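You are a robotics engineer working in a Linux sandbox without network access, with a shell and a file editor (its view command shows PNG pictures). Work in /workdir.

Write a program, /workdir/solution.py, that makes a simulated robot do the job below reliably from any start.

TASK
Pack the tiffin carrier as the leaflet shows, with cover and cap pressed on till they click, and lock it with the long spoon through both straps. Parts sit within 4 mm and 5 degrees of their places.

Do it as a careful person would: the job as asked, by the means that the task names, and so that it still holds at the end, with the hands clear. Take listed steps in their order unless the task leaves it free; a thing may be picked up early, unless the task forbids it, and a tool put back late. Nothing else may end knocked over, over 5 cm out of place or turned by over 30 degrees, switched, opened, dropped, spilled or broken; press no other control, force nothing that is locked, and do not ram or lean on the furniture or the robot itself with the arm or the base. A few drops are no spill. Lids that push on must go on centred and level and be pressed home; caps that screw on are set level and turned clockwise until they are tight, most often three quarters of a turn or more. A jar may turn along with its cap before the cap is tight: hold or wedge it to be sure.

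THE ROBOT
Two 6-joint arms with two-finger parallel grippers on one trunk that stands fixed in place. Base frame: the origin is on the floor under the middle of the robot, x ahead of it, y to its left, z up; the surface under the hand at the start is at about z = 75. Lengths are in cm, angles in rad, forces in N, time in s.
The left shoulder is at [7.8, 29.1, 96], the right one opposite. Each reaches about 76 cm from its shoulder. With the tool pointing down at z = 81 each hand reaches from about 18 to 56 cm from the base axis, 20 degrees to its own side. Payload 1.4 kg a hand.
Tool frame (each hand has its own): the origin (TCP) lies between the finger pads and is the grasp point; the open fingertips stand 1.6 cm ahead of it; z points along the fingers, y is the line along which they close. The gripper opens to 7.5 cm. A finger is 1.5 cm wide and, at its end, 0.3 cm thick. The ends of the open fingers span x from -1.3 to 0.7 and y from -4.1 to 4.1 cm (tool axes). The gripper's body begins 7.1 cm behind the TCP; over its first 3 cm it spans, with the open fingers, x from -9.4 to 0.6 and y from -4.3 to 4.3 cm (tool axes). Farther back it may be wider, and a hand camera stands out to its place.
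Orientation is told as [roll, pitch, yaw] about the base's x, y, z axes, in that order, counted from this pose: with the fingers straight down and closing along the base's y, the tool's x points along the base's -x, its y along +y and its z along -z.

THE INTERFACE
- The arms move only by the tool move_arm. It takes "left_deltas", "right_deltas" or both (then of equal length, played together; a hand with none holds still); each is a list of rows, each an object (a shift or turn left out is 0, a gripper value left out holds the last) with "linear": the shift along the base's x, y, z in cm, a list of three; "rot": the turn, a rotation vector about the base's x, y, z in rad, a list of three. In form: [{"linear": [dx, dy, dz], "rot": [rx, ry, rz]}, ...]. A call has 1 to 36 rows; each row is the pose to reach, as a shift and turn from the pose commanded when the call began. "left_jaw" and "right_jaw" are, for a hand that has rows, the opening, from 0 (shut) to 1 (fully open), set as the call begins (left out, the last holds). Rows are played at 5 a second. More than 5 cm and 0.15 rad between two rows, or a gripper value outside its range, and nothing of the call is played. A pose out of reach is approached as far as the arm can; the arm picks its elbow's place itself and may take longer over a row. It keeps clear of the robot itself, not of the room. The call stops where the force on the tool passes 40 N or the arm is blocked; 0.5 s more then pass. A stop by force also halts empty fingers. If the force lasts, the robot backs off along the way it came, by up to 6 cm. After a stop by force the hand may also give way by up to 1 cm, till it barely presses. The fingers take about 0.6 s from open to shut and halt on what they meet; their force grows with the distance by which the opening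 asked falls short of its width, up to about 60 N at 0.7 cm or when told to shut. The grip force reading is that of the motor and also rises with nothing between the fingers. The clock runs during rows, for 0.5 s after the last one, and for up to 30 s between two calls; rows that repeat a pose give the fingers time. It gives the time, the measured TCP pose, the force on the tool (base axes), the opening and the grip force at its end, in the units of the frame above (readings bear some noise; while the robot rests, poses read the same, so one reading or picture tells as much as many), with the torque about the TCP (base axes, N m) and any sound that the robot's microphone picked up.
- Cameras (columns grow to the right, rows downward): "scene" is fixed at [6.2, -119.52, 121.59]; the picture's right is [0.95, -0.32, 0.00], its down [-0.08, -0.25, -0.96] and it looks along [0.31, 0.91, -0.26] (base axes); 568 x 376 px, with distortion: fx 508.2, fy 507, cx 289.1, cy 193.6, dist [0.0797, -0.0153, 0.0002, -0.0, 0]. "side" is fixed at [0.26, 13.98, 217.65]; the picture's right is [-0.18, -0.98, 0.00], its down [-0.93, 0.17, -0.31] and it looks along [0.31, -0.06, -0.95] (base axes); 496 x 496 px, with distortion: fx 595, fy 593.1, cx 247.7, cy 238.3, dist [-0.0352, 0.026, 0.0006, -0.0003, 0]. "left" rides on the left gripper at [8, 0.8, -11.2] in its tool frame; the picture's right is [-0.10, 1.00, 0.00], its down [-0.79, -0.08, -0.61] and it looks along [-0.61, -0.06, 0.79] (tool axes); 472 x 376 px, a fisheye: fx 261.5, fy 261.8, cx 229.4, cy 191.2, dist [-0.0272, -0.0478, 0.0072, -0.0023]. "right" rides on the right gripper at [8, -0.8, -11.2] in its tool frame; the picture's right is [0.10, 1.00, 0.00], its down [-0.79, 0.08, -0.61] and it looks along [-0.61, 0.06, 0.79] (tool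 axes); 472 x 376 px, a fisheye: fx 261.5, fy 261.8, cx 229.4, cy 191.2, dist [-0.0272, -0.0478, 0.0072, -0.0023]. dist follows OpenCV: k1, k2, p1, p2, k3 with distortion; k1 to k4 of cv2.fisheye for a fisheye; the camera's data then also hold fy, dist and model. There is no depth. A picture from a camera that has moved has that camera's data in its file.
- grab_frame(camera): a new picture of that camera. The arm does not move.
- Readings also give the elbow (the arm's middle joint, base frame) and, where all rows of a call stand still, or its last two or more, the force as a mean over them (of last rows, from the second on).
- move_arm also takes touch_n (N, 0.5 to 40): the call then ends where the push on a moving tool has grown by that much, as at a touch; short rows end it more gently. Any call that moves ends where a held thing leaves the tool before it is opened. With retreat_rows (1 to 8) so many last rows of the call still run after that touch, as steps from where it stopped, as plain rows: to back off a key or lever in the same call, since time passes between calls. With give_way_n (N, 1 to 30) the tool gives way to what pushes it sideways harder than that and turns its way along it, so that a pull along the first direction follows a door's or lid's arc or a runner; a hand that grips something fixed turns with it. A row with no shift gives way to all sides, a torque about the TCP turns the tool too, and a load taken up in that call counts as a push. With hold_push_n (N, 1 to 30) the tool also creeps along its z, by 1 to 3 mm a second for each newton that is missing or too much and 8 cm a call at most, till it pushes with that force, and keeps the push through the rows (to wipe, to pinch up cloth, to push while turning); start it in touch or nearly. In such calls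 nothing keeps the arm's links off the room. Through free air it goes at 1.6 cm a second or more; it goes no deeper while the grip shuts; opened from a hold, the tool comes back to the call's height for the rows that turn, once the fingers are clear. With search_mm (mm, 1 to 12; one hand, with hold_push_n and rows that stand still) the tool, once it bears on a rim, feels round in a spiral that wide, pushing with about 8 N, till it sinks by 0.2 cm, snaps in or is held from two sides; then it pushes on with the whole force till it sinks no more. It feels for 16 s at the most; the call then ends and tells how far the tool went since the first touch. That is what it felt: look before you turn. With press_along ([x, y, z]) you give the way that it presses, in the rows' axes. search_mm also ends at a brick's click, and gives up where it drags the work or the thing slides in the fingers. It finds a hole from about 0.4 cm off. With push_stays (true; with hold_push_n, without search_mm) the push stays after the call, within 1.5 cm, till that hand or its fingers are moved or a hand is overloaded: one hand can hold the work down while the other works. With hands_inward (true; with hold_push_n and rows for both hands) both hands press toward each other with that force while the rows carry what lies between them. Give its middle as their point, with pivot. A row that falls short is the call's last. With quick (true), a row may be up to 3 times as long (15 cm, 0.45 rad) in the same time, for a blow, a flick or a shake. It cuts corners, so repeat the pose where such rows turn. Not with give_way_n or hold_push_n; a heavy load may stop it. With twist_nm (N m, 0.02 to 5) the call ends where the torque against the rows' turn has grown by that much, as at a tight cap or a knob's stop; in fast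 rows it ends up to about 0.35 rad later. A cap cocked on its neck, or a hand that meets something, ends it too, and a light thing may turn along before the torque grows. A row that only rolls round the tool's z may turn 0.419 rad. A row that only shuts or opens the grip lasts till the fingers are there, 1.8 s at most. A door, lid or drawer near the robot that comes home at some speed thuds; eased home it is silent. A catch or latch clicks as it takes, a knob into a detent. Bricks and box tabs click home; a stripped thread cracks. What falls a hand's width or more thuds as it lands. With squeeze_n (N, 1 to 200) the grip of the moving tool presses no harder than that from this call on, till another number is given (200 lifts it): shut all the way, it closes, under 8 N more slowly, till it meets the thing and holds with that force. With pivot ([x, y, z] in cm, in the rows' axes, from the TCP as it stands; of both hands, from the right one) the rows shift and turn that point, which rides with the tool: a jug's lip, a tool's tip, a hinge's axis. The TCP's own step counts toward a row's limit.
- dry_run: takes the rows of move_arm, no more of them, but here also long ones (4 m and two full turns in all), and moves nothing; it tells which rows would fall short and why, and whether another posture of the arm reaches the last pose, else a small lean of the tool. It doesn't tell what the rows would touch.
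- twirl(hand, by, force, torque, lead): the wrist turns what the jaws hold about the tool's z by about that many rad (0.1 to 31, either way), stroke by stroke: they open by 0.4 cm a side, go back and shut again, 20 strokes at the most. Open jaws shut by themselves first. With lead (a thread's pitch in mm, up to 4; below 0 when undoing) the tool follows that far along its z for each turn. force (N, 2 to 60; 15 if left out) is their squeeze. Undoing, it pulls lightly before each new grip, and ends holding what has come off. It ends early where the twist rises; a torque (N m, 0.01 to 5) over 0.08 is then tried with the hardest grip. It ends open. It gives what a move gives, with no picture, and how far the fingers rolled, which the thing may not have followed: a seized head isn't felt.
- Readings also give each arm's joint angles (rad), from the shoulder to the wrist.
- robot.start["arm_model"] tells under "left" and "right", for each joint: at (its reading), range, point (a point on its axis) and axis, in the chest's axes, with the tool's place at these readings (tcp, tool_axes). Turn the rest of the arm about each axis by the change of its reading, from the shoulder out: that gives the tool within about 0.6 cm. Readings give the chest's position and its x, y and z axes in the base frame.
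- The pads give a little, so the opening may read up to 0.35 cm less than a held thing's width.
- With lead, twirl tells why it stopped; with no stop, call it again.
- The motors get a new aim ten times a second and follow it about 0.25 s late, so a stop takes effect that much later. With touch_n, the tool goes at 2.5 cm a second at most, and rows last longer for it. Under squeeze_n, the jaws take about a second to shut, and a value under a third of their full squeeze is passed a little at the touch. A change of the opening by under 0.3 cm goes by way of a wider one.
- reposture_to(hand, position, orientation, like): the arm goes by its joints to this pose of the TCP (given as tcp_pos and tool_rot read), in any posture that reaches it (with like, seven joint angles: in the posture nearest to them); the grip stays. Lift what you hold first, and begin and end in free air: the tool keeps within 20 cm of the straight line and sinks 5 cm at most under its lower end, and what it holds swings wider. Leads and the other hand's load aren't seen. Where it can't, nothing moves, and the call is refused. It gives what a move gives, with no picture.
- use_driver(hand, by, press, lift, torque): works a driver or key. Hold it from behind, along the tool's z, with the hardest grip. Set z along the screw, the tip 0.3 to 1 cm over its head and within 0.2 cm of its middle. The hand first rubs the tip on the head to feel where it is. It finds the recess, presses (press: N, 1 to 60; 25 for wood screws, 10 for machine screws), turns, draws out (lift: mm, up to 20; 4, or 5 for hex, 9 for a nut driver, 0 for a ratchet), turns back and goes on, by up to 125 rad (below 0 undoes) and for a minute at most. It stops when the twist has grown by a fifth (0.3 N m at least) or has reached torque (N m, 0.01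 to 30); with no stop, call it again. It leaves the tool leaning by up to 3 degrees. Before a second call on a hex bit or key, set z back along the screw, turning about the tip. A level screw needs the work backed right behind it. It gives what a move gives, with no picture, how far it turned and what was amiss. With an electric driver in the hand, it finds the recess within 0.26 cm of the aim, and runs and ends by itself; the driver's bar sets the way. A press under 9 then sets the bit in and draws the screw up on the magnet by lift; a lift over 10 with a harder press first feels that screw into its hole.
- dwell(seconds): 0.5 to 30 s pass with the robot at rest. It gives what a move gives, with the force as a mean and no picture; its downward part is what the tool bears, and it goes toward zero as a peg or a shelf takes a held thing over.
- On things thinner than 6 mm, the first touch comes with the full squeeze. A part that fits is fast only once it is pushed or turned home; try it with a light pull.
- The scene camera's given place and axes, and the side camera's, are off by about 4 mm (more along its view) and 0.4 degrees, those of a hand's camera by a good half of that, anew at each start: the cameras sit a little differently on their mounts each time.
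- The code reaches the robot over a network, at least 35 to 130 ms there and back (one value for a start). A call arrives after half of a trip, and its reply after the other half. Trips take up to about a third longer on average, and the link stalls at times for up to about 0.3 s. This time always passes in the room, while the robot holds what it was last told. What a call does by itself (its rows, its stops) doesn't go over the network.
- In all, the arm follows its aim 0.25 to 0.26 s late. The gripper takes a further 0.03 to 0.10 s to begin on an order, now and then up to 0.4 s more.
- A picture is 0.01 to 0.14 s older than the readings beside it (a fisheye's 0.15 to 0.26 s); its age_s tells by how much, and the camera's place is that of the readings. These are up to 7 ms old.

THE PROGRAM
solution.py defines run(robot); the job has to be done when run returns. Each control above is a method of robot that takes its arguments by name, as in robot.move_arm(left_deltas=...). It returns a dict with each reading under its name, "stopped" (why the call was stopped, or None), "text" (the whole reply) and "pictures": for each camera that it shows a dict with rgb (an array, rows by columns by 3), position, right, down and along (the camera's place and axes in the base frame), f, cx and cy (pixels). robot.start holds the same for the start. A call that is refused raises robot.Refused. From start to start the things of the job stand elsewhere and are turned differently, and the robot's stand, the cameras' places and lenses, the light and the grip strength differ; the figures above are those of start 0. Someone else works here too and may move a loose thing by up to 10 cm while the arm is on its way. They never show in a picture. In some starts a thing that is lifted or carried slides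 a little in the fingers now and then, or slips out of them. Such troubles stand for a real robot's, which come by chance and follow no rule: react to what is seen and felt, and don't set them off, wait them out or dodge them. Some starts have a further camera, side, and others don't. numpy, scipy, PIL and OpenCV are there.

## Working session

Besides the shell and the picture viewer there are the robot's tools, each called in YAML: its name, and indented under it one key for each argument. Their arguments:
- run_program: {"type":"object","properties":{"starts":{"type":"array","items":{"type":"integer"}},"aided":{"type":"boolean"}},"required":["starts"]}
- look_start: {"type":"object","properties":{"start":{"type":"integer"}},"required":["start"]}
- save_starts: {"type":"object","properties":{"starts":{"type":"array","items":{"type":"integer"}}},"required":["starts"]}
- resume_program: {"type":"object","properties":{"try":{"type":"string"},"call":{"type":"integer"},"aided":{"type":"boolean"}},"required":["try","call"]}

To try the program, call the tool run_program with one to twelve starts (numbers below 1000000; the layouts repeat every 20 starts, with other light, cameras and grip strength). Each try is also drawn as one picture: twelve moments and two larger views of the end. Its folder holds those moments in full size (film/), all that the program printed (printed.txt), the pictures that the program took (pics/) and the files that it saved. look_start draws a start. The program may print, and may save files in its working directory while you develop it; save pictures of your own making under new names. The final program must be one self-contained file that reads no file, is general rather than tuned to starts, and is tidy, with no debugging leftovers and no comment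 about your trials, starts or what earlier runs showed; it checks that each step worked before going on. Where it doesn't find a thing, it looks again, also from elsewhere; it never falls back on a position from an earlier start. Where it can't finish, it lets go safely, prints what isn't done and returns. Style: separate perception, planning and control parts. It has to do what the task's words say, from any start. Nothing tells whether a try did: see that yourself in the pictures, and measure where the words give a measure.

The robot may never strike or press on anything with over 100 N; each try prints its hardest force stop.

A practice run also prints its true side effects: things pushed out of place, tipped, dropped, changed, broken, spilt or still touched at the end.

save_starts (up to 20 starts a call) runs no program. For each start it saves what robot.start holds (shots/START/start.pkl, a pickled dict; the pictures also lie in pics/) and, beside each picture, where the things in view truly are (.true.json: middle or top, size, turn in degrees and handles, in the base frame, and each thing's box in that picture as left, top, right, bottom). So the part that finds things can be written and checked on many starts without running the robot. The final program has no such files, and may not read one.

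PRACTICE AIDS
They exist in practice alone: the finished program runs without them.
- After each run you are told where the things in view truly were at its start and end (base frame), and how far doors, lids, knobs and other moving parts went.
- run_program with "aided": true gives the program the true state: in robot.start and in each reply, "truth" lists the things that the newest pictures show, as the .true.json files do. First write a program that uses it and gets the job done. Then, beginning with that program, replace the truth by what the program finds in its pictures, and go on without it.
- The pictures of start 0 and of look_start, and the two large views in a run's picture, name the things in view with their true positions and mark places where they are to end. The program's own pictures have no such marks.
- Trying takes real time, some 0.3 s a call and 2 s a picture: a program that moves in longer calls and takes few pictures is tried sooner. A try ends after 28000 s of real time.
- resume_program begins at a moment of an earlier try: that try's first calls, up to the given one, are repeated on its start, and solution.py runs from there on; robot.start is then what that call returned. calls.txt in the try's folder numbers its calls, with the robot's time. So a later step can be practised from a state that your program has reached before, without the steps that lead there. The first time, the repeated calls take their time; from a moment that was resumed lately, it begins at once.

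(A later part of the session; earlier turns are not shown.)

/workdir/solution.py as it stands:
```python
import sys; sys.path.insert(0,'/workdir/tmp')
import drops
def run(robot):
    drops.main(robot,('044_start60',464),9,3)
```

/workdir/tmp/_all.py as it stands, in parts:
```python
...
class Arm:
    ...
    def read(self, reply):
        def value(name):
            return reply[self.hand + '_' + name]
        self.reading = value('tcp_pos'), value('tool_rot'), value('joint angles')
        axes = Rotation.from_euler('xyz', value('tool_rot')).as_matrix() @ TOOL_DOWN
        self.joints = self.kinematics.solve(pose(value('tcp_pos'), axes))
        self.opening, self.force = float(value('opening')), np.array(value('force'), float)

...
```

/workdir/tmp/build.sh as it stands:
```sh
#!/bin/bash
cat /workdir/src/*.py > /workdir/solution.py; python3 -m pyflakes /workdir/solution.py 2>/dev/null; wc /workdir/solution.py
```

```bash
cd /workdir; cat src/i_plan.py
```

```text
# ======================================================================================
# Planning 2: choosing hands, grips, free spots and routes.
# ======================================================================================

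def gaps(solids, places, points, reach=4.0):
    """For each place of a set of convex solids, about how far the nearest of some points is, up to a reach."""
    corner = np.vstack([solid.points for solid in solids])
    middle, half = (corner.max(0) + corner.min(0)) / 2, np.ptp(corner, axis=0) / 2 + reach
    least = np.full(len(places), reach)
    for first in range(0, len(places), 200):
        some = places[first:first + 200]
        centres = some[:, :3, :3] @ middle + some[:, :3, 3]
        near = points[(np.abs(points - centres.mean(0)) < np.abs(centres - centres.mean(0)).max(0) + np.linalg.norm(half)).all(1)]
        local = (some[:, :3, :3].transpose(0, 2, 1) @ (near.T - centres[:, :, None])).astype(np.float32)
        place, point = np.nonzero((np.abs(local) < half[:, None]).all(1))
        within = (local[place, :, point] + middle).T
        for solid in solids:
            np.minimum.at(least, first + place, (solid.planes[:, :3] @ within + solid.planes[:, 3:]).max(0))
    return least


def vertices(solids, places):
    points = np.vstack([solid.points[solid.hull.vertices] for solid in solids])
    return points @ places[:, :3, :3].transpose(0, 2, 1) + places[:, None, :3, 3]


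def tightness(gap, least, comfortable):
    """No cost where there is comfortable room, 3 at the least room, endless below that."""
    return np.where(gap > least, 3 * np.square(np.clip((comfortable - gap) / (comfortable - least), 0, 1)), np.inf)


def spines(name, poses):
    return spine_of(name) @ poses[:, :3, :3].transpose(0, 2, 1) + poses[:, None, :3, 3]


def free_room(name, poses, points):
    """How far the nearest of some points would be from a thing in each pose."""
    return KDTree(points[:, :2]).query(spines(name, poses)[..., :2])[0].min(1) - RADII[name]


class Lattice:
    """The ways between two tool poses. A node gives the share of the swing round the arm's foot, the distance from it, and the height."""
    MOVES = [move for move in itertools.product((0, 1), (-1, 0, 1), (-1, 0, 1)) if any(move)]

    def __init__(self, start, target, foot):
        self.foot = foot
        (self.bearing, r0, z0, self.yaw, self.tilt), (bearing, r1, z1, yaw, tilt) = self._polar(start), self._polar(target)
        self.swing, self.spin, self.retilt = bearing - self.bearing, yaw - self.yaw, turn_of(self.tilt.T @ tilt)
        self.scales = np.array([np.linalg.norm([45 * self.swing, 14 * self.spin, *(20 * self.retilt), 0.1]), 1, 1])
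        axes = np.linspace(0, 1, int(self.scales[0] / 3) + 2), self._levels(r0, r1, np.arange(18, 63, 3.0)), self._levels(z0, z1, np.arange(78, 104, 2.0))
        self.nodes = np.stack(np.meshgrid(*axes, indexing='ij'), -1).reshape(-1, 3)
        self.first, self.last = self.nearest(np.arange(len(self.nodes)), np.array([(0, r0, z0), (1, r1, z1)]))
        index = np.pad(np.arange(len(self.nodes)).reshape([len(axis) for axis in axes]), 1, constant_values=-1)
        links = np.hstack([(index.ravel(), np.roll(index, np.negative(move), (0, 1, 2)).ravel()) for move in self.MOVES])
        self.links = links[:, (links >= 0).all(0)]

    def _polar(self, tool):
        """Bearing, distance and height from the foot, the heading beyond that bearing, and the tilt that is left."""
        x, y = tool[:2, 3] - self.foot[:2]
        bearing, heading = np.arctan2(y, x), np.arctan2(-tool[0, 1], tool[1, 1])
        return bearing, np.hypot(x, y), tool[2, 3], wrap(heading - bearing), turn(-Z * heading) @ tool[:3, :3]

    @staticmethod
    def _levels(a, b, regular):
        return np.unique(np.append(regular[np.minimum(np.abs(regular - a), np.abs(regular - b)) > 0.8], (a, b)))

    def tools(self, nodes):
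        share, distance, height = nodes.T
        bearing = self.bearing + share * self.swing
        places = np.stack([self.foot[0] + distance * np.cos(bearing), self.foot[1] + distance * np.sin(bearing), height], -1)
        tilts = self.tilt @ Rotation.from_rotvec(share[:, None] * self.retilt).as_matrix()
        return poses_of(places, about(2, bearing + self.yaw + share * self.spin) @ tilts)

    def nearest(self, among, points):
        return np.array(among)[np.linalg.norm((self.nodes[among] - points[:, None]) * self.scales, axis=-1).argmin(1)]

    def cheapest(self, tolls):
        """The numbers of the nodes on the cheapest way, or None."""
        a, b = self.links[:, np.isfinite(tolls[self.links]).all(0)]
        places = np.column_stack([self.tools(self.nodes)[:, :3, 3], 0.5 * self.scales[0] * self.nodes[:, 0]])
        costs = (np.linalg.norm(places[a] - places[b], axis=1) + 1e-6) * (tolls[a] + tolls[b])
        before = dijkstra(csr_matrix((costs, (a, b)), (len(tolls),) * 2), indices=self.first, return_predecessors=True)[1]
        path = [self.last]
        while before[path[0]] >= 0:
            path.insert(0, before[path[0]])
        return path if path[0] == self.first else None

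    def rounded(self, path, passes):
        """Steps of about a centimetre along a way, with its corners rounded."""
        keys = self.nodes[path]
        lengths = np.append(0, np.cumsum(np.linalg.norm(np.diff(keys, axis=0) * self.scales, axis=1) + 1e-6))
        steps = np.stack([np.interp(np.linspace(0, lengths[-1], int(lengths[-1]) + 3), lengths, column) for column in keys.T], -1)
        for _ in range(passes):
            steps[1:-1] = (steps[:-2] + steps[1:-1] + steps[2:]) / 3
        return steps


class Transfer:
    """A thing, the hand and grip to take it with, and the pose to bring it to, if that is known yet; final if that is its seat."""

    def __init__(self, name, hand, grip, goal, cost, final=False, spare=GRIP_SPARE):
        self.name, self.hand, self.grip, self.goal, self.cost, self.final, self.spare = name, hand, grip, goal, cost, final, spare


class Planner:
    HOVER, BERTH = 6.0, 3.0
    WRIST = Block(corners((-8.8, 2.9), (-3.7, 3.7), (-10, 2.6)))

    def __init__(self, world):
        self.world = world
        self.rests, self.returns, self.barred, self.failed = None, 0, [], []

    def distrust(self, name, grips):
        """A cost, by hand and grip, for being like a grip that has failed."""
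        costs = np.zeros((len(HANDS), len(grips)))
        for transfer in self.failed:
            alike = np.linalg.norm((grips - transfer.grip)[:, :3, :3], axis=(1, 2)) < 0.4
            costs[HANDS.index(transfer.hand)] += 0.6 * alike * (transfer.name == name)
        return costs

    def held_amiss(self, name):
        """Whether a thing is in a grip that has failed more than once, or with which the fingers would meet the carrier."""
        holder, grip = self.world.parent[name], self.grips(name)[0]
        if holder not in HANDS:
            return False
        low = name == 'pot' and vertices(hand_solids(WIDTHS[name])[:4], grip)[..., 2].min() < gates_of(name)[0][0] + 0.05
        by_stem = width_of(name, grip[0]) == STEM_WIDTH
        return low or by_stem or self.distrust(name, grip)[HANDS.index(holder), 0] > 1

    def joints(self, hand, tools):
        """The true joint angles for tool poses in the room."""
        return self.world.kinematics[hand].solve(inverse(self.world.stand(hand)) @ tools)

    def room(self, hand, tools):
        """How much spare the arm has, in rad at its joints; its own body and the poses that it could not pass count alike."""
        arm = self.world.kinematics[hand]
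        room = np.minimum(arm.room(self.joints(hand, tools) - self.world.joint_error(hand)), 0.07 * arm.body_gap(tools))
        for barred in (tool for holder, tool in self.barred if holder == hand):
            room = np.minimum(room, 0.07 * (np.linalg.norm((tools - barred) * (6, 6, 6, 1), axis=(-2, -1)) - 1.5))
        return room

    def strain(self, hand, tools):
        return tightness(self.room(hand, tools), 0.06, 0.35)

    def obstacles(self, but=()):
        world = self.world
        clouds = [apply(world.pose(name), cloud_of(name)) for name in world.local
                  if name not in BOARDS and name not in but and world.parent[name] not in HANDS]
        rests = np.zeros((0, 3)) if self.rests is None or 'rests' in but else apply(self.rests, SPOON_RESTS)
        return np.vstack(clouds + [rests])

    def floor_gap(self, points):
        return (points[..., 2] - TABLE - BOARD * (self.world.over_boards(points) > -0.25)).min(-1)

    def footroom(self, hand, tool):
        """How far a hand could sink from a pose till it, or what it holds, meets the table or a board."""
        world = self.world
        points = [vertices([bulk_of(name)], (tool @ world.local[name])[None]) for name in world.children(hand)]
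        return float(self.floor_gap(np.hstack(points + [vertices(hand_solids(world.postures[hand].opening), tool[None])]))[0])

    def trespass(self, points):
        """Beyond the boards stand other things, which are not mapped."""
        beyond = self.world.beyond_boards(points) - 1 - 0.4 * np.maximum(points[..., 2] - TABLE - 10, 0)
        return 0.15 * np.square(np.maximum(beyond, 0)).max(-1)

    def overhang(self, points, care=0.1):
        """A cost for holding a thing where it would fall off the table, and with some care for where it might bounce off."""
        short = self.world.before_boards(points)
        return np.clip(short, 0, 6) + care * np.clip(short + 0.7 * (points[..., 2] - TABLE - 2), 0, 10)

    def crowding(self, tools, opening, points):
        """A cost, by pose, for the gripper being close to some points or to the table."""
        solids = hand_solids(opening)
        body = vertices(solids[4:], tools)
        return (tightness(gaps(solids, tools, points), 0.2, 1.8) + tightness(self.floor_gap(body), 0.8, 3) + self.trespass(body)
                + tightness(self.floor_gap(vertices(solids[:4], tools)), 0.08, 0.15))

    def brushing(self, tools, points):
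        """The same, by hand and pose, for the wrist."""
        return np.array([tightness(self.wrist_gap(hand, tools, points), 1.0, 3.5) for hand in HANDS])

    def blindness(self, name, tools, points):
        """A cost, by pose, for some points being in the way of the camera as it comes down on a cap or pot."""
        if name not in ROLLING:
            return 0.0
        place, eyes = self.world.pose(name)[:3, 3], (tools @ self.world.mounts[HANDS[0]])[:, :3, 3] + Z * 4
        return 5 * np.clip(1.9 - KDTree(points).query(np.linspace(place, eyes, 16)[3:])[0].min(0), 0, 1)

    def grips(self, name):
        """The grips to choose from, with their costs by hand; a held thing has only the one."""
        holder = self.world.parent[name]
        if holder in HANDS:
            return inverse(self.world.local[name])[None], np.array([[0 if hand == holder else np.inf] for hand in HANDS])
        grips, costs = grips_of(name)
        if name == 'spoon':
            grips = pose(Z * self.bowl_rise()) @ grips
        return grips, costs + self.distrust(name, grips)

    def bowl_rise(self):
        """How much higher than thought the spoon's bowl must be to lie on the ground under it, as when the spoon is on its back."""
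        bowl = apply(self.world.pose('spoon'), BOWL)
        return max(0.0, TABLE + BOARD * (self.world.over_boards(bowl) > -0.5) + BOWL_RADII[2] - bowl[2])

    def lift(self, name):
        """How far straight up the fingers have to go from a thing to be clear."""
        return self.HOVER if self.world.parent[name] is None or name == 'spoon' else max(self.HOVER, run_up(name)[2])

    def headroom(self, hand):
        """How far an empty hand should rise to be above the things around it."""
        tool, points = self.world.pose(hand), self.obstacles()
        near = points[np.linalg.norm(points[:, :2] - tool[:2, 3], axis=1) < 7]
        rises = np.arange(0, near[:, 2].max(initial=TABLE + 3) + 3.5 - tool[2, 3], 0.5)
        return max((rise for rise in rises if self.room(hand, shifted(tool, Z * rise)) > 0.02), default=0.0)

    def stands_level(self, name):
        return self.world.parent[name] is None and tilt_of(self.world.pose(name)) < 0.03

    def effort(self, name, places, way, spare, points=None):
        """The cost, by hand, place and grip, of holding a thing anywhere on a straight way from these places."""
        tools = places[:, None] @ self.grips(name)[0]
        ways = np.reshape(way, (-1, 1, 3)) + 0 * tools[..., :3, 3]
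        _, first, back = np.unique(np.round(tools.reshape(-1, 16), 2) + 0.0, axis=0, return_index=True, return_inverse=True)
        shape, tools, ways = tools.shape[:2], tools.reshape(-1, 4, 4)[first], ways.reshape(-1, 3)[first]

        def at(share, chosen=slice(None)):
            moved = tools[chosen].copy()
            moved[:, :3, 3] += share * ways[chosen]
            return moved
        costs = np.array([np.maximum(self.strain(hand, at(0)), self.strain(hand, at(1))) for hand in HANDS])
        useful = np.isfinite(costs).any(0)
        if points is not None and useful.any():
            shares = np.linspace(0, 1, int(np.linalg.norm(ways[0]) / 2.5) + 2)
            costs[:, useful] += np.max([self.crowding(at(share, useful), WIDTHS[name] + spare, points) for share in shares], 0)
            costs[:, useful] += self.brushing(at(0, useful), points)
        return costs[:, back.ravel()].reshape((2,) + shape)

    def picking(self, name, points):
        """The cost, by hand and grip, of taking a thing up from where it is."""
        (grips, costs), place = self.grips(name), self.world.pose(name)
        if self.world.parent[name] in HANDS:
            return costs
        return costs + self.blindness(name, place @ grips, points) + self.effort(name, place[None], Z * self.lift(name), GRIP_SPARE, points)[:, 0]

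    def seating(self, name, points):
        seats = self.world.pose(SEATS[name][0]) @ seat_poses(name)
        costs = self.effort(name, seats, seats[:, :3, :3] @ run_up(name), RELEASE_SPARE, points)
        return seats, costs + (self.overhang((seats @ pose(run_up(name)))[:, :3, 3]) + awkwardness(name, seats))[..., None]

    def _best(self, name, costs, goals, final=False):
        hand, goal, grip = np.unravel_index(np.argmin(costs), costs.shape)
        cost = float(costs[hand, goal, grip])
        return Transfer(name, HANDS[hand], self.grips(name)[0][grip], goals[goal], cost, final) if np.isfinite(cost) else None

    def to_seat(self, name):
        """The best way to take a part straight to its seat, or None."""
        points = self.obstacles(but=[name])
        seats, costs = self.seating(name, points)
        return self._best(name, costs + self.picking(name, points)[:, None], seats, final=True)

    def to_any(self, name, goals, extra):
        """The best way to put a thing down at one of some goals, each with a cost of its own, or None."""
        if not len(goals):
            return None
        points = self.obstacles(but=[name])
< truncated lines 267-302 >
...    costs += [np.maximum(self.strain(hand, tools), self.strain(hand, pose(Z * self.lift(name)) @ tools)) for hand in HANDS]
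        for width, spare in itertools.product(set(widths), (GRIP_SPARE, 1.4, 0.9)):
            chosen = np.flatnonzero((widths == width) & np.isfinite(costs).any(0))
            for opening in (width, width + spare / 2):
                chosen = chosen[gaps(hand_solids(opening), tools[chosen], points) > 0.05] if len(chosen) else chosen
            if len(chosen):
                around = np.vstack([points, apply(place, cloud_of(name))])
                total = costs[:, chosen] + np.max([self.crowding(pose(Z * rise) @ tools[chosen], width + spare, around) for rise in (0, 0.7, 2, 4)], 0)
                total += self.brushing(tools[chosen], points) + self.blindness(name, tools[chosen], self.obstacles(but=[name]))
                hand, best = np.unravel_index(np.argmin(total), total.shape)
                options.append(Transfer(name, HANDS[hand], grips[chosen[best]], None, float(total[hand, best]) - spare / 2, spare=spare))
        return min((option for option in options if np.isfinite(option.cost)), key=lambda option: option.cost, default=None)

    def to_topple(self, name):
        """The best way to put a held cap or pot down aslant, so that it falls upright or else at least onto its side; or None."""
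        local, others = self.world.local[name], self.obstacles(but=[name])
        slants = np.array([pose(0 * Z, tool_axes(0, lean, roll) @ local[:3, :3])
                           for lean in np.arange(-0.9, 1.0, 0.1) for roll in np.arange(-0.9, 1.0, 0.15)])
        slants[:, :2, 3], slants[:, 2, 3] = -slants[:, :2, 2] * HEIGHTS[name] / 2, -(slants[:, 2, :3] @ cloud_of(name).T).min(1)
        spots = self.spots(name, 4.0, np.arange(12) * np.pi / 6)
        crowded = tightness(free_room(name, spots, others), 2.5, 7.0)
        costs = unsteadiness(name, np.arccos(np.clip(slants[:, 2, 2], -1, 1)))
        costs += self.crowding(pose(Z * TABLE) @ slants @ inverse(local), WIDTHS[name] + RELEASE_SPARE, others[:0])
        best = np.argsort(costs)[:8]
        way = np.linalg.norm(spots[:, :3, 3] - self.world.pose(name)[:3, 3], axis=1)
        again = np.min([self.strain(hand, np.array([grip_at(place, 0, 0.2, TABLE) for place in spots[:, :3, 3]])) for hand in HANDS], 0)
        goals, costs = (spots[:, None] @ slants[best]).reshape(-1, 4, 4), ((crowded + again + 0.02 * way)[:, None] + costs[best]).ravel()
        dragged = poses_of(goals[:, :3, 3] + 1.6 * drag_of(name, goals), goals[:, :3, :3])
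        leaving = self.effort(name, dragged, Z * self.HOVER, RELEASE_SPARE, others)[HANDS.index(self.world.parent[name]), :, 0]
        return self.to_any(name, goals, costs + np.minimum(leaving, 12))

    def toward_rests(self):
        """The bowl of a spoon that lies flat is hard to grip: the next transfer that takes it back to its rests by the stem, or None."""
        if self.held_amiss('spoon'):
            grip = self.grips('spoon')[0]
            room = gaps(hand_solids(width_of('spoon', grip[0])), grip, SPOON_RESTS)
            return self.to_any('spoon', self.rests[None], tightness(room, 0.3, 1.0))
        if self.world.parent['spoon'] is None and self.world.pose('spoon')[2, 3] < self.rests[2, 3] - 0.6 and self.returns < 4:
            self.returns += 1
            return self.to_hand('spoon')
        return None

    def toward_seat(self, name):
        """The next transfer for a part: to its seat, or else to a spot from which that is easier."""
        for other in set(self.world.held()) - {name}:
            return self.to_spot(other)
        if self.lies_oddly(name):
            return self.to_hand(name)
        if name == 'spoon' and (back := self.toward_rests()):
            return back
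        direct = None if self.held_amiss(name) else self.to_seat(name)
        if direct and (self.world.parent[name] is not None or direct.cost < (12 if name == 'spoon' else 4)):
            return direct
        if name in self.world.held():
            return self.to_spot(name) or (self.to_topple(name) if name in ROLLING else None)
        relay = self.to_spot(name, self.seating(name, self.obstacles(but=[name]))[1].min(1))
        if relay and (direct is None or relay.cost + 2 < direct.cost):
            return relay
        return direct or (self.to_hand(name) if name == 'spoon' else None) or self.clear_around(name)

    def clear_around(self, name):
        """Takes the nearest loose part away from a thing that can't be gripped."""
        place = self.world.pose(name)[:3, 3]
        near = sorted((np.linalg.norm(self.world.pose(other)[:3, 3] - place), other) for other in self.loose() if other not in (name, 'spoon'))
        return next(filter(None, (self.to_spot(other, shunned=place) for distance, other in near if distance < 16)), None)

    def loose(self):
        return [name for name in ORDER if self.world.parent[name] is None]

    def spots(self, name, step, yaws):
        """Poses in which a thing would stand level, on the table or on a board; the spoon's are a little above that."""
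        world, radius = self.world, RADII[name] + 0.8
        boards = np.vstack(world.board_corners())
        low, high = boards.min(0) + (2.5, 4, 0), boards.max(0) - (0, 4, 0)
        poses = np.array([upright(place, yaw) for place in corners(*map(np.arange, low[:2], high[:2], (step, step)), (TABLE,)) for yaw in yaws])
        points = spines(name, poses)
        inside = world.over_boards(points)
        level = (inside > radius).all(1) | (inside < -radius).all(1)
        within = (points[..., :2] >= low[:2] - 0.01).all(-1) & (points[..., 1] < high[1]) & (world.beyond_boards(points) < -radius - 1)
        poses[:, 2, 3] += BOARD * (inside[:, 0] > 0) + 2.0 * (name == 'spoon')
        return poses[level & within.all(1)]

    def station_costs(self, stations):
        """For poses of the frame: how hard it is to bring every part there."""
        total, middle = np.zeros(len(stations)), upright((36, 0, TABLE), np.pi / 2)
        for name in self.loose():
            grips, grip_costs = grips_of(name)
            seats = pose(Z * (seat_height(name) - SEATS[name][1][2])) @ seat_poses(name)[::3 if name in ROUND else 1]
            tools = (middle @ seats)[:, None] @ grips
            fitting = self.crowding(tools.reshape(-1, 4, 4), WIDTHS[name] + RELEASE_SPARE, apply(middle, cloud_of('frame'))).reshape(tools.shape[:2])
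            picking = np.minimum(self.picking(name, self.obstacles(but=[name, 'frame'])), grip_costs + (25 if name == 'spoon' else 5))
            easiest = np.full(len(stations), 40.0)
            for hand, costs, awkward in zip(HANDS, picking[:, None] + fitting, awkwardness(name, stations[:, None] @ seats)):
                best = np.argsort(costs.ravel())[:150]
                seat, grip = np.unravel_index(best, costs.shape)
                ends = [stations[:, None] @ (seats[seat] @ pose(share * run_up(name)) @ grips[grip]) for share in (0, 1)]
                starts = (stations[:, None] @ seats[seat] @ pose(run_up(name)))[..., :3, 3]
                strains = np.maximum(*(self.strain(hand, end) for end in ends))
                easiest = np.minimum(easiest, (costs.ravel()[best] + strains + awkward[:, seat] + self.overhang(starts)).min(1))
            total += easiest
        return total

    def toward_station(self):
        """The next transfer that gets the frame to a good place to work at; None once it stands at one."""
        for other in set(self.world.held()) - {'frame'}:
            return self.to_spot(other)
        world, stations = self.world, self.spots('frame', 2.0, np.arange(8) * np.pi / 8)
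        rooms = {name: free_room('frame', stations, apply(world.pose(name), cloud_of(name))) for name in self.loose()}
        crowded = sum(np.minimum(tightness(room, 2.0, 4.5), np.inf if name == 'spoon' else 3.0) for name, room in rooms.items())
        stations, crowded = stations[crowded < 7], crowded[crowded < 7]
        *costs, staying = self.station_costs(np.concatenate([stations, world.pose('frame')[None]]))
        way = np.linalg.norm(stations[:, :3, 3] - world.pose('frame')[:3, 3], axis=1)
        costs = costs + crowded + 1.5 * (stations[:, 2, 3] > TABLE) + 0.05 * way
        move = self.to_any('frame', np.concatenate([stations, stations @ upright((0, 0, 0), np.pi)]), np.tile(costs, 2))
        if self.stands_level('frame') and (move is None or staying < move.cost + 2):
            return None
        for name in self.loose():
            if move and world.parent['frame'] is None and free_room('frame', move.goal[None], apply(world.pose(name), cloud_of(name)))[0] < 2.0:
                return self.to_spot(name, shunned=move.goal[:3, 3])
        return move

    def arm_points(self, hand):
        """Points on a hand, on what it holds and on its forearm."""
        world = self.world
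        tool, joints, _ = world.kinematics[hand].chain(world.true_joints(hand))
        links = [spaced(a, b, 3) + side for a, b in zip(joints[2:4], joints[3:5]) for side in 4 * np.vstack([np.eye(3), -np.eye(3)])]
        held = [apply(world.pose(name), cloud_of(name)) for name in world.children(hand)]
        own = np.vstack([spaced(a, b, 4, 0) for solid in hand_solids(world.postures[hand].opening) for a, b, _, _ in solid.edges()])
        return np.vstack([apply(world.pose(hand), own), *links, *held])

    def wrist_gap(self, hand, tools, points, reach=4.0):
        return gaps([self.WRIST], self.world.kinematics[hand].wrist(tools), points, reach)

    def hand_gap(self, hand, tools, opening, points, reach):
        """How near some points are to a hand and its wrist, at each pose."""
        return np.minimum(gaps(hand_solids(opening), tools, points, reach), self.wrist_gap(hand, tools, points, reach))

    def clearance(self, hand, tools, opening, points, other_arm):
        """The least room, at each pose, around a hand and what it holds; the other arm needs a wider berth than the things."""
        room = [self.hand_gap(hand, tools, opening, points, 4.0), self.hand_gap(hand, tools, opening, other_arm, 4.0 + self.BERTH) - self.BERTH,
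                self.floor_gap(vertices(hand_solids(opening), tools))]
        for name in self.world.children(hand):
            places = tools @ self.world.local[name]
            room += [gaps([bulk_of(name)], places, points), self.floor_gap(vertices([bulk_of(name)], places))]
        return np.min(room, 0)

    def hazard(self, hand, tools, opening):
        """A cost for passing low near things that may have been moved, and for carrying where a fall would do harm."""
        world = self.world
        body = vertices(hand_solids(opening), tools)
        lowest, cost = body[..., 2].min(1), 0.5 * self.trespass(body)
        for name in world.children(hand):
            load = vertices([bulk_of(name)], tools @ world.local[name])
            lowest = np.minimum(lowest, load[..., 2].min(1))
            cost += np.clip(0.4 * (self.floor_gap(load) - 3), 0, 2) + self.overhang(load.mean(1), 0.6)
        near = [np.clip(apply(world.pose(name), cloud_of(name))[:, 2].max() + 2 - lowest, 0, 1)
                * (np.linalg.norm(tools[:, :2, 3] - world.pose(name)[:2, 3], axis=1) < 17) for name in self.loose()]
        return cost + 2.5 * np.max(near, 0, initial=0)

    def route(self, hand, target, opening):
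        """Tool poses from here to a target, round the arm's foot, by the way of least toll; or None."""
        lattice = Lattice(self.world.pose(hand), target, self.world.kinematics[hand].base)
        around, ends = (self.obstacles(), self.arm_points(other_hand(hand))), np.array([self.world.pose(hand), target])
        end_gaps, least_room = self.clearance(hand, ends, opening, *around), min(0.03, self.room(hand, ends).min() - 0.01)

        def tolls(tools, slack):
            """The cost of each centimetre at some poses. Right above its ends a way may be as narrow as it is there."""
            room, toll = self.room(hand, tools), np.full(len(tools), np.inf)
            tools, reached = tools[room > least_room], room > least_room
            gap = self.clearance(hand, tools, opening, *around)
            aside = np.linalg.norm(tools[:, None, :2, 3] - ends[:, :2, 3], axis=-1) + 0.3 * np.abs(tools[:, None, 2, 3] - ends[:, 2, 3])
            narrow = np.where(gap > np.minimum((end_gaps + 0.4 * aside).min(1), 1.0) - slack, 3 * np.square(np.maximum(3 - gap, 0)), np.inf)
            toll[reached] = 1 + narrow + 20 * np.maximum(0.2 - room[reached], 0) + self.hazard(hand, tools, opening)
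            return toll
        toll = tolls(lattice.tools(lattice.nodes), 0.1)
        for _ in range(8):
            path = lattice.cheapest(toll)
            if path is None:
                break
            for rounding in (8, 2):
                steps = lattice.rounded(path, rounding)
                blocked = np.isinf(tolls(lattice.tools(steps), 0.55))
                if not blocked.any():
                    return lattice.tools(steps)
            toll[lattice.nearest(path[1:-1] or path, steps[blocked])] = np.inf
        return None

    def viewpoints(self, hand, point, distance, count, taken=(), across=0 * X, shunned=None):
        """Tool poses from which the camera sees a point clear of the fingers: from different sides, apart from where some views
        were taken, if possible across a direction, and well away from some points."""
        world, foot = self.world, self.world.kinematics[hand].base
        outward = np.arctan2(*(point - foot)[1::-1])
        tools, costs = [], []
        for yaw, lean, farther in itertools.product(np.linspace(-1.5, 1.5, 11), (0.1, 0.3, 0.5, 0.7), (0, 5, 10, 16)):
            R = tool_axes(outward + yaw, lean)
            tools.append(pose(point - R @ (world.mounts[hand][:3, 3] + (distance + farther) * unit(np.array([-0.27, 0, 1]))), R))
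            level = np.linalg.norm(across) * 3 * (0.7 - lean)
            costs.append(0.2 * abs(yaw) + 0.2 * farther + lean + level + 4 * (turn(Z * (outward + yaw))[:, 0] @ across) ** 2)
        tools, chosen, opening = np.array(tools), [], world.postures[hand].opening
        room = self.clearance(hand, tools, opening, self.obstacles(), self.arm_points(other_hand(hand)))
        costs = costs + self.strain(hand, tools) + tightness(room, 1.5, 4)
        if shunned is not None:
            costs += tightness(self.hand_gap(hand, tools, opening, shunned, 10.0), 4.5, 10)
        costs += 0.2 * np.maximum(24 - np.linalg.norm(tools[:, :2, 3] - foot[:2], axis=1), 0)
        for view in taken:
            costs += 0.3 * np.maximum(12 - np.linalg.norm((tools @ world.mounts[hand] - view.picture.given)[:, :3, 3], axis=1), 0)
        while len(chosen) < count and np.isfinite(costs.min()):
            chosen.append(tools[np.argmin(costs)])
            costs[np.abs(tools[:, :3, 1] @ chosen[-1][:3, 1]) > 0.8] = np.inf
        return chosen


def other_hand(hand):
    return HANDS[hand == HANDS[0]]
```

View /workdir/runs/047_start60/film.png

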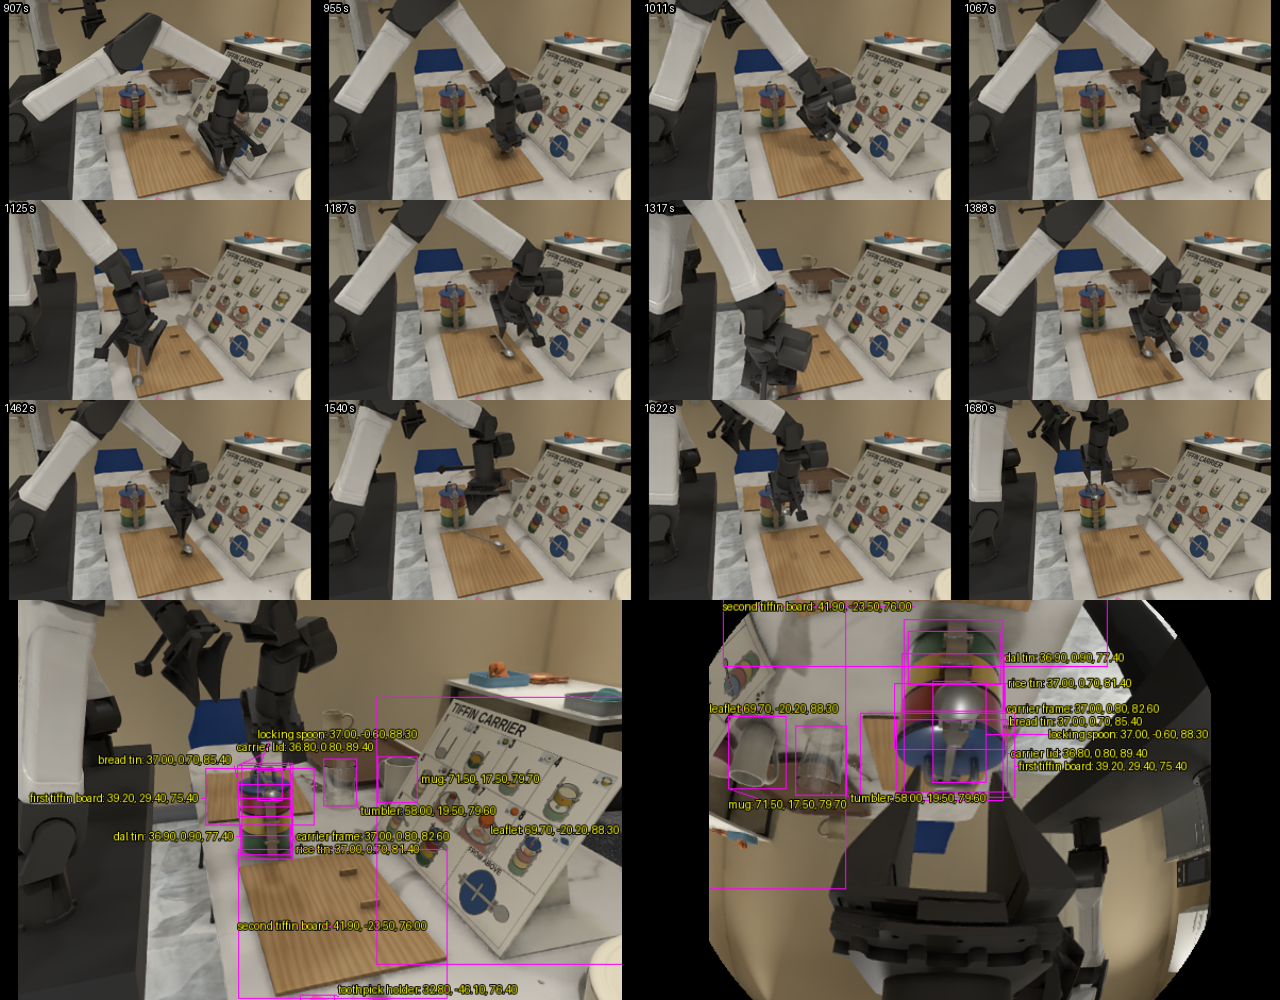

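```bash
cd /workdir; sed -n 265,305p src/i_plan.py; cat src/o_handling.py src/p_job.py
```

```text
            return None
        points = self.obstacles(but=[name])
        costs = self.picking(name, points)[:, None] + extra[:, None]
        rough = (costs + self.effort(name, goals, Z * self.HOVER, RELEASE_SPARE)).min((0, 2))
        for chosen in np.split(np.argsort(rough), (16, 48, 112))[:3]:
            if np.isfinite(rough[chosen]).any():
                best = self._best(name, costs[:, chosen] + self.effort(name, goals[chosen], Z * self.HOVER, RELEASE_SPARE, points), goals[chosen])
                if best:
                    return best
        return None

    def to_spot(self, name, onward=None, shunned=None):
        """The best way to put a thing down on a free spot from which it is easy to go on; onward is that cost by hand and grip."""
        goals = self.spots(name, 3.0, np.arange(0, 2 * np.pi, np.pi / 2 if name in ROUND else np.pi / 6))
        others = self.obstacles(but=[name])
        if shunned is not None:
            others = np.vstack([others, ring(PLATE_RADIUS + 2, 0, 16) + shunned, shunned])
        crowded = tightness(free_room(name, goals, others), 1.5, 5.0)
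        goals, crowded = goals[np.isfinite(crowded)], crowded[np.isfinite(crowded)]
        tools = goals[:, None] @ grips_of(name)[0]
        again = np.array([self.strain(hand, tools) for hand in HANDS]) + grips_of(name)[1] + (0 if onward is None else onward[:, None])
        way = np.linalg.norm(goals[:, :3, 3] - self.world.pose(name)[:3, 3], axis=1)
        return self.to_any(name, goals, again.min((0, 2)) + crowded + 0.02 * way)

    def lies_oddly(self, name):
        """Whether a cap or pot has tumbled, or lies in the carrier beside its seat."""
        world, parent = self.world, self.world.parent[name]
        return name in ROLLING and parent not in HANDS and (tilt_of(world.pose(name)) > 0.2 or (parent and seat_error(name, world.local[name])[0] > 0.8))

    def to_hand(self, name):
        """The best way to take up a part that lies oddly, with a grip that lets it be put down better; or None."""
        place, points, options = self.world.pose(name), self.obstacles(but=[name]), []
        if name in ROLLING and self.world.parent[name] is not None:
            points = np.vstack([points, apply(self.world.pose('bread'), TIN_MOUTH)])
        grips, costs = stem_grips(place) if name == 'spoon' else odd_grips(name, place)
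        tools, widths = place @ grips, np.array([width_of(name, grip) for grip in grips])
        costs = costs + self.distrust(name, grips)
        costs += [np.maximum(self.strain(hand, tools), self.strain(hand, pose(Z * self.lift(name)) @ tools)) for hand in HANDS]
        for width, spare in itertools.product(set(widths), (GRIP_SPARE, 1.4, 0.9)):
            chosen = np.flatnonzero((widths == width) & np.isfinite(costs).any(0))
            for opening in (width, width + spare / 2):


# ======================================================================================
# Control 5: taking things up and putting them down.
# ======================================================================================

class Handling:
    def __init__(self, watch):
        self.watch, self.rig, self.world, self.planner = watch, watch.rig, watch.world, watch.planner
        self.fitting, self.clicked, self.put_down = None, set(), set()

    def confirm(self, hand, name):
        self.world.shake(name, 0.08)
        view = self.rig.look(hand)
        if self.watch.observe(view, [name])[0] <= GOOD:
            self.watch.lost.add(name)
            raise Trouble('the %s is not where it was' % name)
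        if name == 'cap' and right_way_round(self.world, [view]) < -1:
            self.world.revise(name, overturn(name))
            raise Trouble('the cap lies the other way up')
        if self.world.parent[name] is None:
            self.world.settle(name)

    def holds(self, hand, name):
        width = width_of(name, inverse(self.world.pose(name)) @ self.world.pose(hand))
        return max(0.4 * width, width - 1.0) < self.rig.arms[hand].opening < width + 0.6

    def is_home(self, name):
        """Whether a part was last seen at its seat, and clicked if it has to."""
        if self.world.parent[name] != SEATS[name][0] or name in self.watch.lost or (name in PRESSED and name not in self.clicked):
            return False
        shift, turned = seat_error(name, self.world.local[name])
        return name in PRESSED or (shift < 0.36 and turned < 0.075)

    def sink(self, hand, tool, beyond, free):
        """Lowers the open fingers to a pose, aiming some way beyond it, and further if they stay short of it."""
        for further in (0, 0.2, 0.4):
            self.rig.go(hand, shifted(tool, -Z * (beyond + further)), 0.5, free=free and not further)
            short = (self.world.pose(hand) - tool)[2, 3]
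            if short < 0.12:
                break
        if short > 0.5:
            raise Trouble('the fingers are held up')

    def pick(self, transfer):
        rig, world, name, hand, grip = self.rig, self.world, transfer.name, transfer.hand, transfer.grip

        def above(height):
            return shifted(world.pose(name) @ grip, Z * height)
        self.watch.park(other_hand(hand))
        clear = apply(world.pose(name), cloud_of(name))[:, 2].max() - apply(above(0), (0.7, 0, 1.6))[2] + 0.8
        top, odd = max(self.planner.lift(name), clear + 1), transfer.goal is None
        rig.travel(hand, above(top), width_of(name, grip) + transfer.spare, (hand, np.array([above(top), above(top / 2), above(0)])))
        self.confirm(hand, name)
        for height in np.linspace(top, clear, int((top - clear) / 5.5) + 2)[1:]:
            rig.go(hand, above(height))
            self.confirm(hand, name)
        rig.trim(hand, above(clear), np.eye(4), (0.15, 0.1, 0.3, 0.03, 0.03, 0.02), -Z)
        rig.go(hand, above(0.9), 0.8, free=not odd)
        feeling = name == 'spoon' or (odd and width_of(name, grip) > CAP_HEIGHT)
        self.sink(hand, above(0), 0.4 if feeling else 0.1 * (name == 'cap'), free=not feeling)
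        rig.grip(hand, 0)
        if not self.holds(hand, name):
            self.watch.lost.add(name)
            raise Trouble('the fingers missed the %s' % name)
        rise = (1.2 if name == 'frame' else 2.5) if world.parent[name] is None else odd * top
        world.attach(name, hand)
        world.shake(name, 0.5 if odd else 0.15)
        rig.arms[hand].bear(MASSES[name], apply(world.local[name], Z))
        if rise:
            rig.go(hand, shifted(world.pose(hand), Z * rise), 0.8, free=not odd)
        if self.watch.glance([hand], name)[name] <= GOOD:
            raise Trouble('the %s is not seen in the hand' % name)

    def release(self, hand, name, parent):
        rig, world = self.rig, self.world
        world.attach(name, parent)
        rig.arms[hand].bear(0.0)
        rig.grip(hand, max(rig.arms[hand].opening, WIDTHS[name] - 0.3) + RELEASE_SPARE, squeeze_n=Arm.FULL_SQUEEZE)
        world.shake(name, 0.1)

    def set_down(self, transfer):
        rig, world, name, hand = self.rig, self.world, transfer.name, transfer.hand

        def above(height):
            return shifted(transfer.goal, Z * height) @ inverse(world.local[name])
        self.watch.park(other_hand(hand))
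        rig.travel(hand, above(1.5))
        self.watch.glance([hand], name)
        if free_room(name, transfer.goal[None], self.planner.obstacles(but=['rests']))[0] < 0.5:
            raise Trouble('the spot for the %s is no longer free' % name)
        flat = name == 'spoon' and not np.allclose(transfer.goal, self.planner.rests)
        ground = -self.planner.footroom(hand, above(0)) if flat else 0.0
        rig.go(hand, above(ground + 0.3), 0.5)
        rig.arms[hand].bear(0.0)
        rig.go(hand, above(ground - 0.3), 0.4, free=False)
        if name in ROLLING and drag_of(name, transfer.goal).any():
            rig.line(hand, shifted(world.pose(hand), drag_of(name, transfer.goal) - 1.3 * Z), 0.25, free=False, squeeze_n=4)
        if self.planner.held_amiss(name):
            self.watch.lost.add(name)
        self.release(hand, name, None)
        self.put_down.add(name)
        aslant = tilt_of(transfer.goal) > 0.01
        if aslant or flat:
            world.lower(name, 0.3)
        if aslant:
            self.watch.lost.add(name)
            rig.go(hand, world.pose(hand) @ pose(-2.5 * Z), 0.6)
        rig.go(hand, shifted(world.pose(hand), Z * Planner.HOVER))
        if not aslant:
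            self.confirm(hand, name)

    def leave_here(self, name):
        """Brings a held thing over the table, lowers it till it touches something, and lets go of it."""
        rig, world, hand = self.rig, self.world, self.world.parent[name]
        short = world.before_boards(spines(name, world.pose(name)[None])).max()
        if short > 0:
            rig.go(hand, shifted(world.pose(hand), X * short), 0.5, touch_n=10)
        rig.line(hand, shifted(world.pose(hand), -Z * self.planner.footroom(hand, world.pose(hand))), 0.5, free=False, touch_n=5)
        self.release(hand, name, None)

    def seat(self, transfer):
        self.fitting = Fitting(self.watch, transfer)
        self.fitting.bring_in()
        self.leave_seated()

    def leave_seated(self):
        """Lets go of a part at its seat, draws the hand away and looks how the part sits."""
        fitting, self.fitting = self.fitting, None
        name, hand = fitting.name, fitting.hand
        if self.rig.arms[hand].clicked:
            self.clicked.add(name)
        self.release(hand, name, fitting.base)
        seen = self.watch.glance(fitting.eyes, name, 'frame')[name]
        self.rig.go(hand, shifted(self.world.pose(hand), Z * self.planner.lift(name)), 1.0)
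        if max(seen, self.watch.glance(fitting.eyes, name, 'frame')[name]) <= GOOD:
            self.watch.lost.add(name)

    def recover(self):
        """After a trouble: finds out what the hands still hold, and gets them up into free air."""
        rig, world = self.rig, self.world
        for hand in HANDS:
            rig.steady(hand)
            for name in world.children(hand):
                rig.grip(hand, 0)
                if not self.holds(hand, name):
                    rig.arms[hand].bear(0.0)
                    world.lower(name, 3.0)
                    self.watch.lost.add(name)
        fitting = self.fitting
        if fitting and world.parent[fitting.name] == fitting.hand:
            if fitting.name in PRESSED and rig.arms[fitting.hand].clicked:
                self.leave_seated()
            else:
                fitting.withdraw()
        self.fitting = None
        for hand in HANDS:
            if not world.children(hand):
                rig.grip(hand, max(rig.arms[hand].opening, 1.5))
                rise = self.planner.headroom(hand)
                if rise > 0:
                    rig.go(hand, shifted(world.pose(hand), Z * rise), 1.0)


# ======================================================================================
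# The job.
# ======================================================================================

class Job:
    MOST_TROUBLES, MOST_ROUNDS = 12, 36

    def __init__(self, robot):
        self.rig = Rig(robot)
        self.world, self.planner, self.watch = self.rig.world, self.rig.planner, Watch(self.rig)
        self.hands = Handling(self.watch)
        self.todo, self.transfer = list(ORDER), None

    def run(self):
        try:
            self.watch.discover()
            self.persist(self.place_frame)
            while self.todo:
                self.persist(self.pack, self.todo[0])
                del self.todo[0]
            self.persist(self.inspect)
        except Exception as trouble:
            print('Stopped:', trouble)
            self.let_go()
        print('Not done: ' + ', '.join(self.todo) if self.todo else 'The carrier is packed and locked.')

    def persist(self, step, *arguments):
        """Repeats a step till it reports that its aim is met, clearing up after each trouble."""
        troubled, troubles, self.planner.barred = False, 0, []
        for _ in range(self.MOST_ROUNDS):
            try:
                if troubled:
                    self.hands.recover()
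                    troubled = False
                self.watch.catch_up()
                if step(*arguments):
                    return
            except Trouble as trouble:
                troubled, troubles = True, troubles + 1
                if troubles > self.MOST_TROUBLES:
                    raise
                print('Taking it up again:', trouble)
                if self.transfer:
                    self.planner.failed.append(self.transfer)
                    self.transfer = None
        raise Trouble('too many attempts')

    def carry_out(self, transfer):
        self.transfer = transfer
        if transfer is None:
            raise Trouble('no way to go on was found')
        if self.world.parent[transfer.name] not in HANDS:
            self.hands.pick(transfer)
            if transfer.final or transfer.goal is None:
                return
        if transfer.final:
            self.hands.seat(transfer)
        else:
            self.hands.set_down(transfer)
        self.transfer = None

    def place_frame(self):
        """Gets the frame to a place where all parts can be brought to it."""
        if self.transfer is None and 'frame' in self.hands.put_down and self.planner.stands_level('frame'):
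            return True
        transfer = self.planner.toward_station()
        if transfer is None and self.world.parent['frame'] is None:
            return True
        self.carry_out(transfer)
        return False

    def pack(self, name):
        if self.hands.is_home(name):
            return True
        transfer = self.planner.toward_seat(name)
        if transfer is None:
            self.planner.barred = []
            self.watch.lost.update({name} - set(self.world.held()))
        self.carry_out(transfer)
        return False

    def inspect(self):
        """A last look at the finished carrier, with the hands clear of it."""
        if not self.pack('spoon'):
            return False
        for view in self.watch.views_of(self.world.pose('lid')[:3, 3], 24, 1):
            self.watch.observe(view, ['frame', 'lid', 'spoon'])
        for hand in HANDS:
            self.watch.park(hand)
        self.todo = [name for name in ORDER if not self.hands.is_home(name)]
        return 'spoon' not in self.todo

    def let_go(self):
        """Puts down whatever is held and takes both hands away."""
        for attempt in range(5):
            try:
                self.hands.recover()
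                for name in self.world.held():
                    transfer = self.planner.to_spot(name) if attempt < 3 else None
                    if transfer is None:
                        self.hands.leave_here(name)
                        self.hands.recover()
                    else:
                        self.carry_out(transfer)
                for hand in HANDS:
                    self.watch.park(hand)
                return
            except Trouble as trouble:
                print('While letting go:', trouble)


def run(robot):
    Job(robot).run()
```

```bash
cd /workdir; sh tmp/build.sh; python -c "import ast,sys; ast.parse(open('solution.py').read()); print('ok')"; python -m pyflakes solution.py 2>&1 | head; wc -l solution.py; grep -n "open(\|pickle\.\|/workdir\|truth\|import " solution.py | head -20; mkdir -p tmp/src_048 && cp src/*.py tmp/src_048/
```

```text
  2943  18125 155011 /workdir/solution.py
ok
python3.13: No module named pyflakes
2943 solution.py
1:import copy
2:import functools
3:import itertools
4:import re
6:import numpy as np
7:import cv2
8:from scipy.sparse import csr_matrix
9:from scipy.sparse.csgraph import dijkstra
10:from scipy.spatial import ConvexHull, KDTree
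11:from scipy.spatial.transform import Rotation
```

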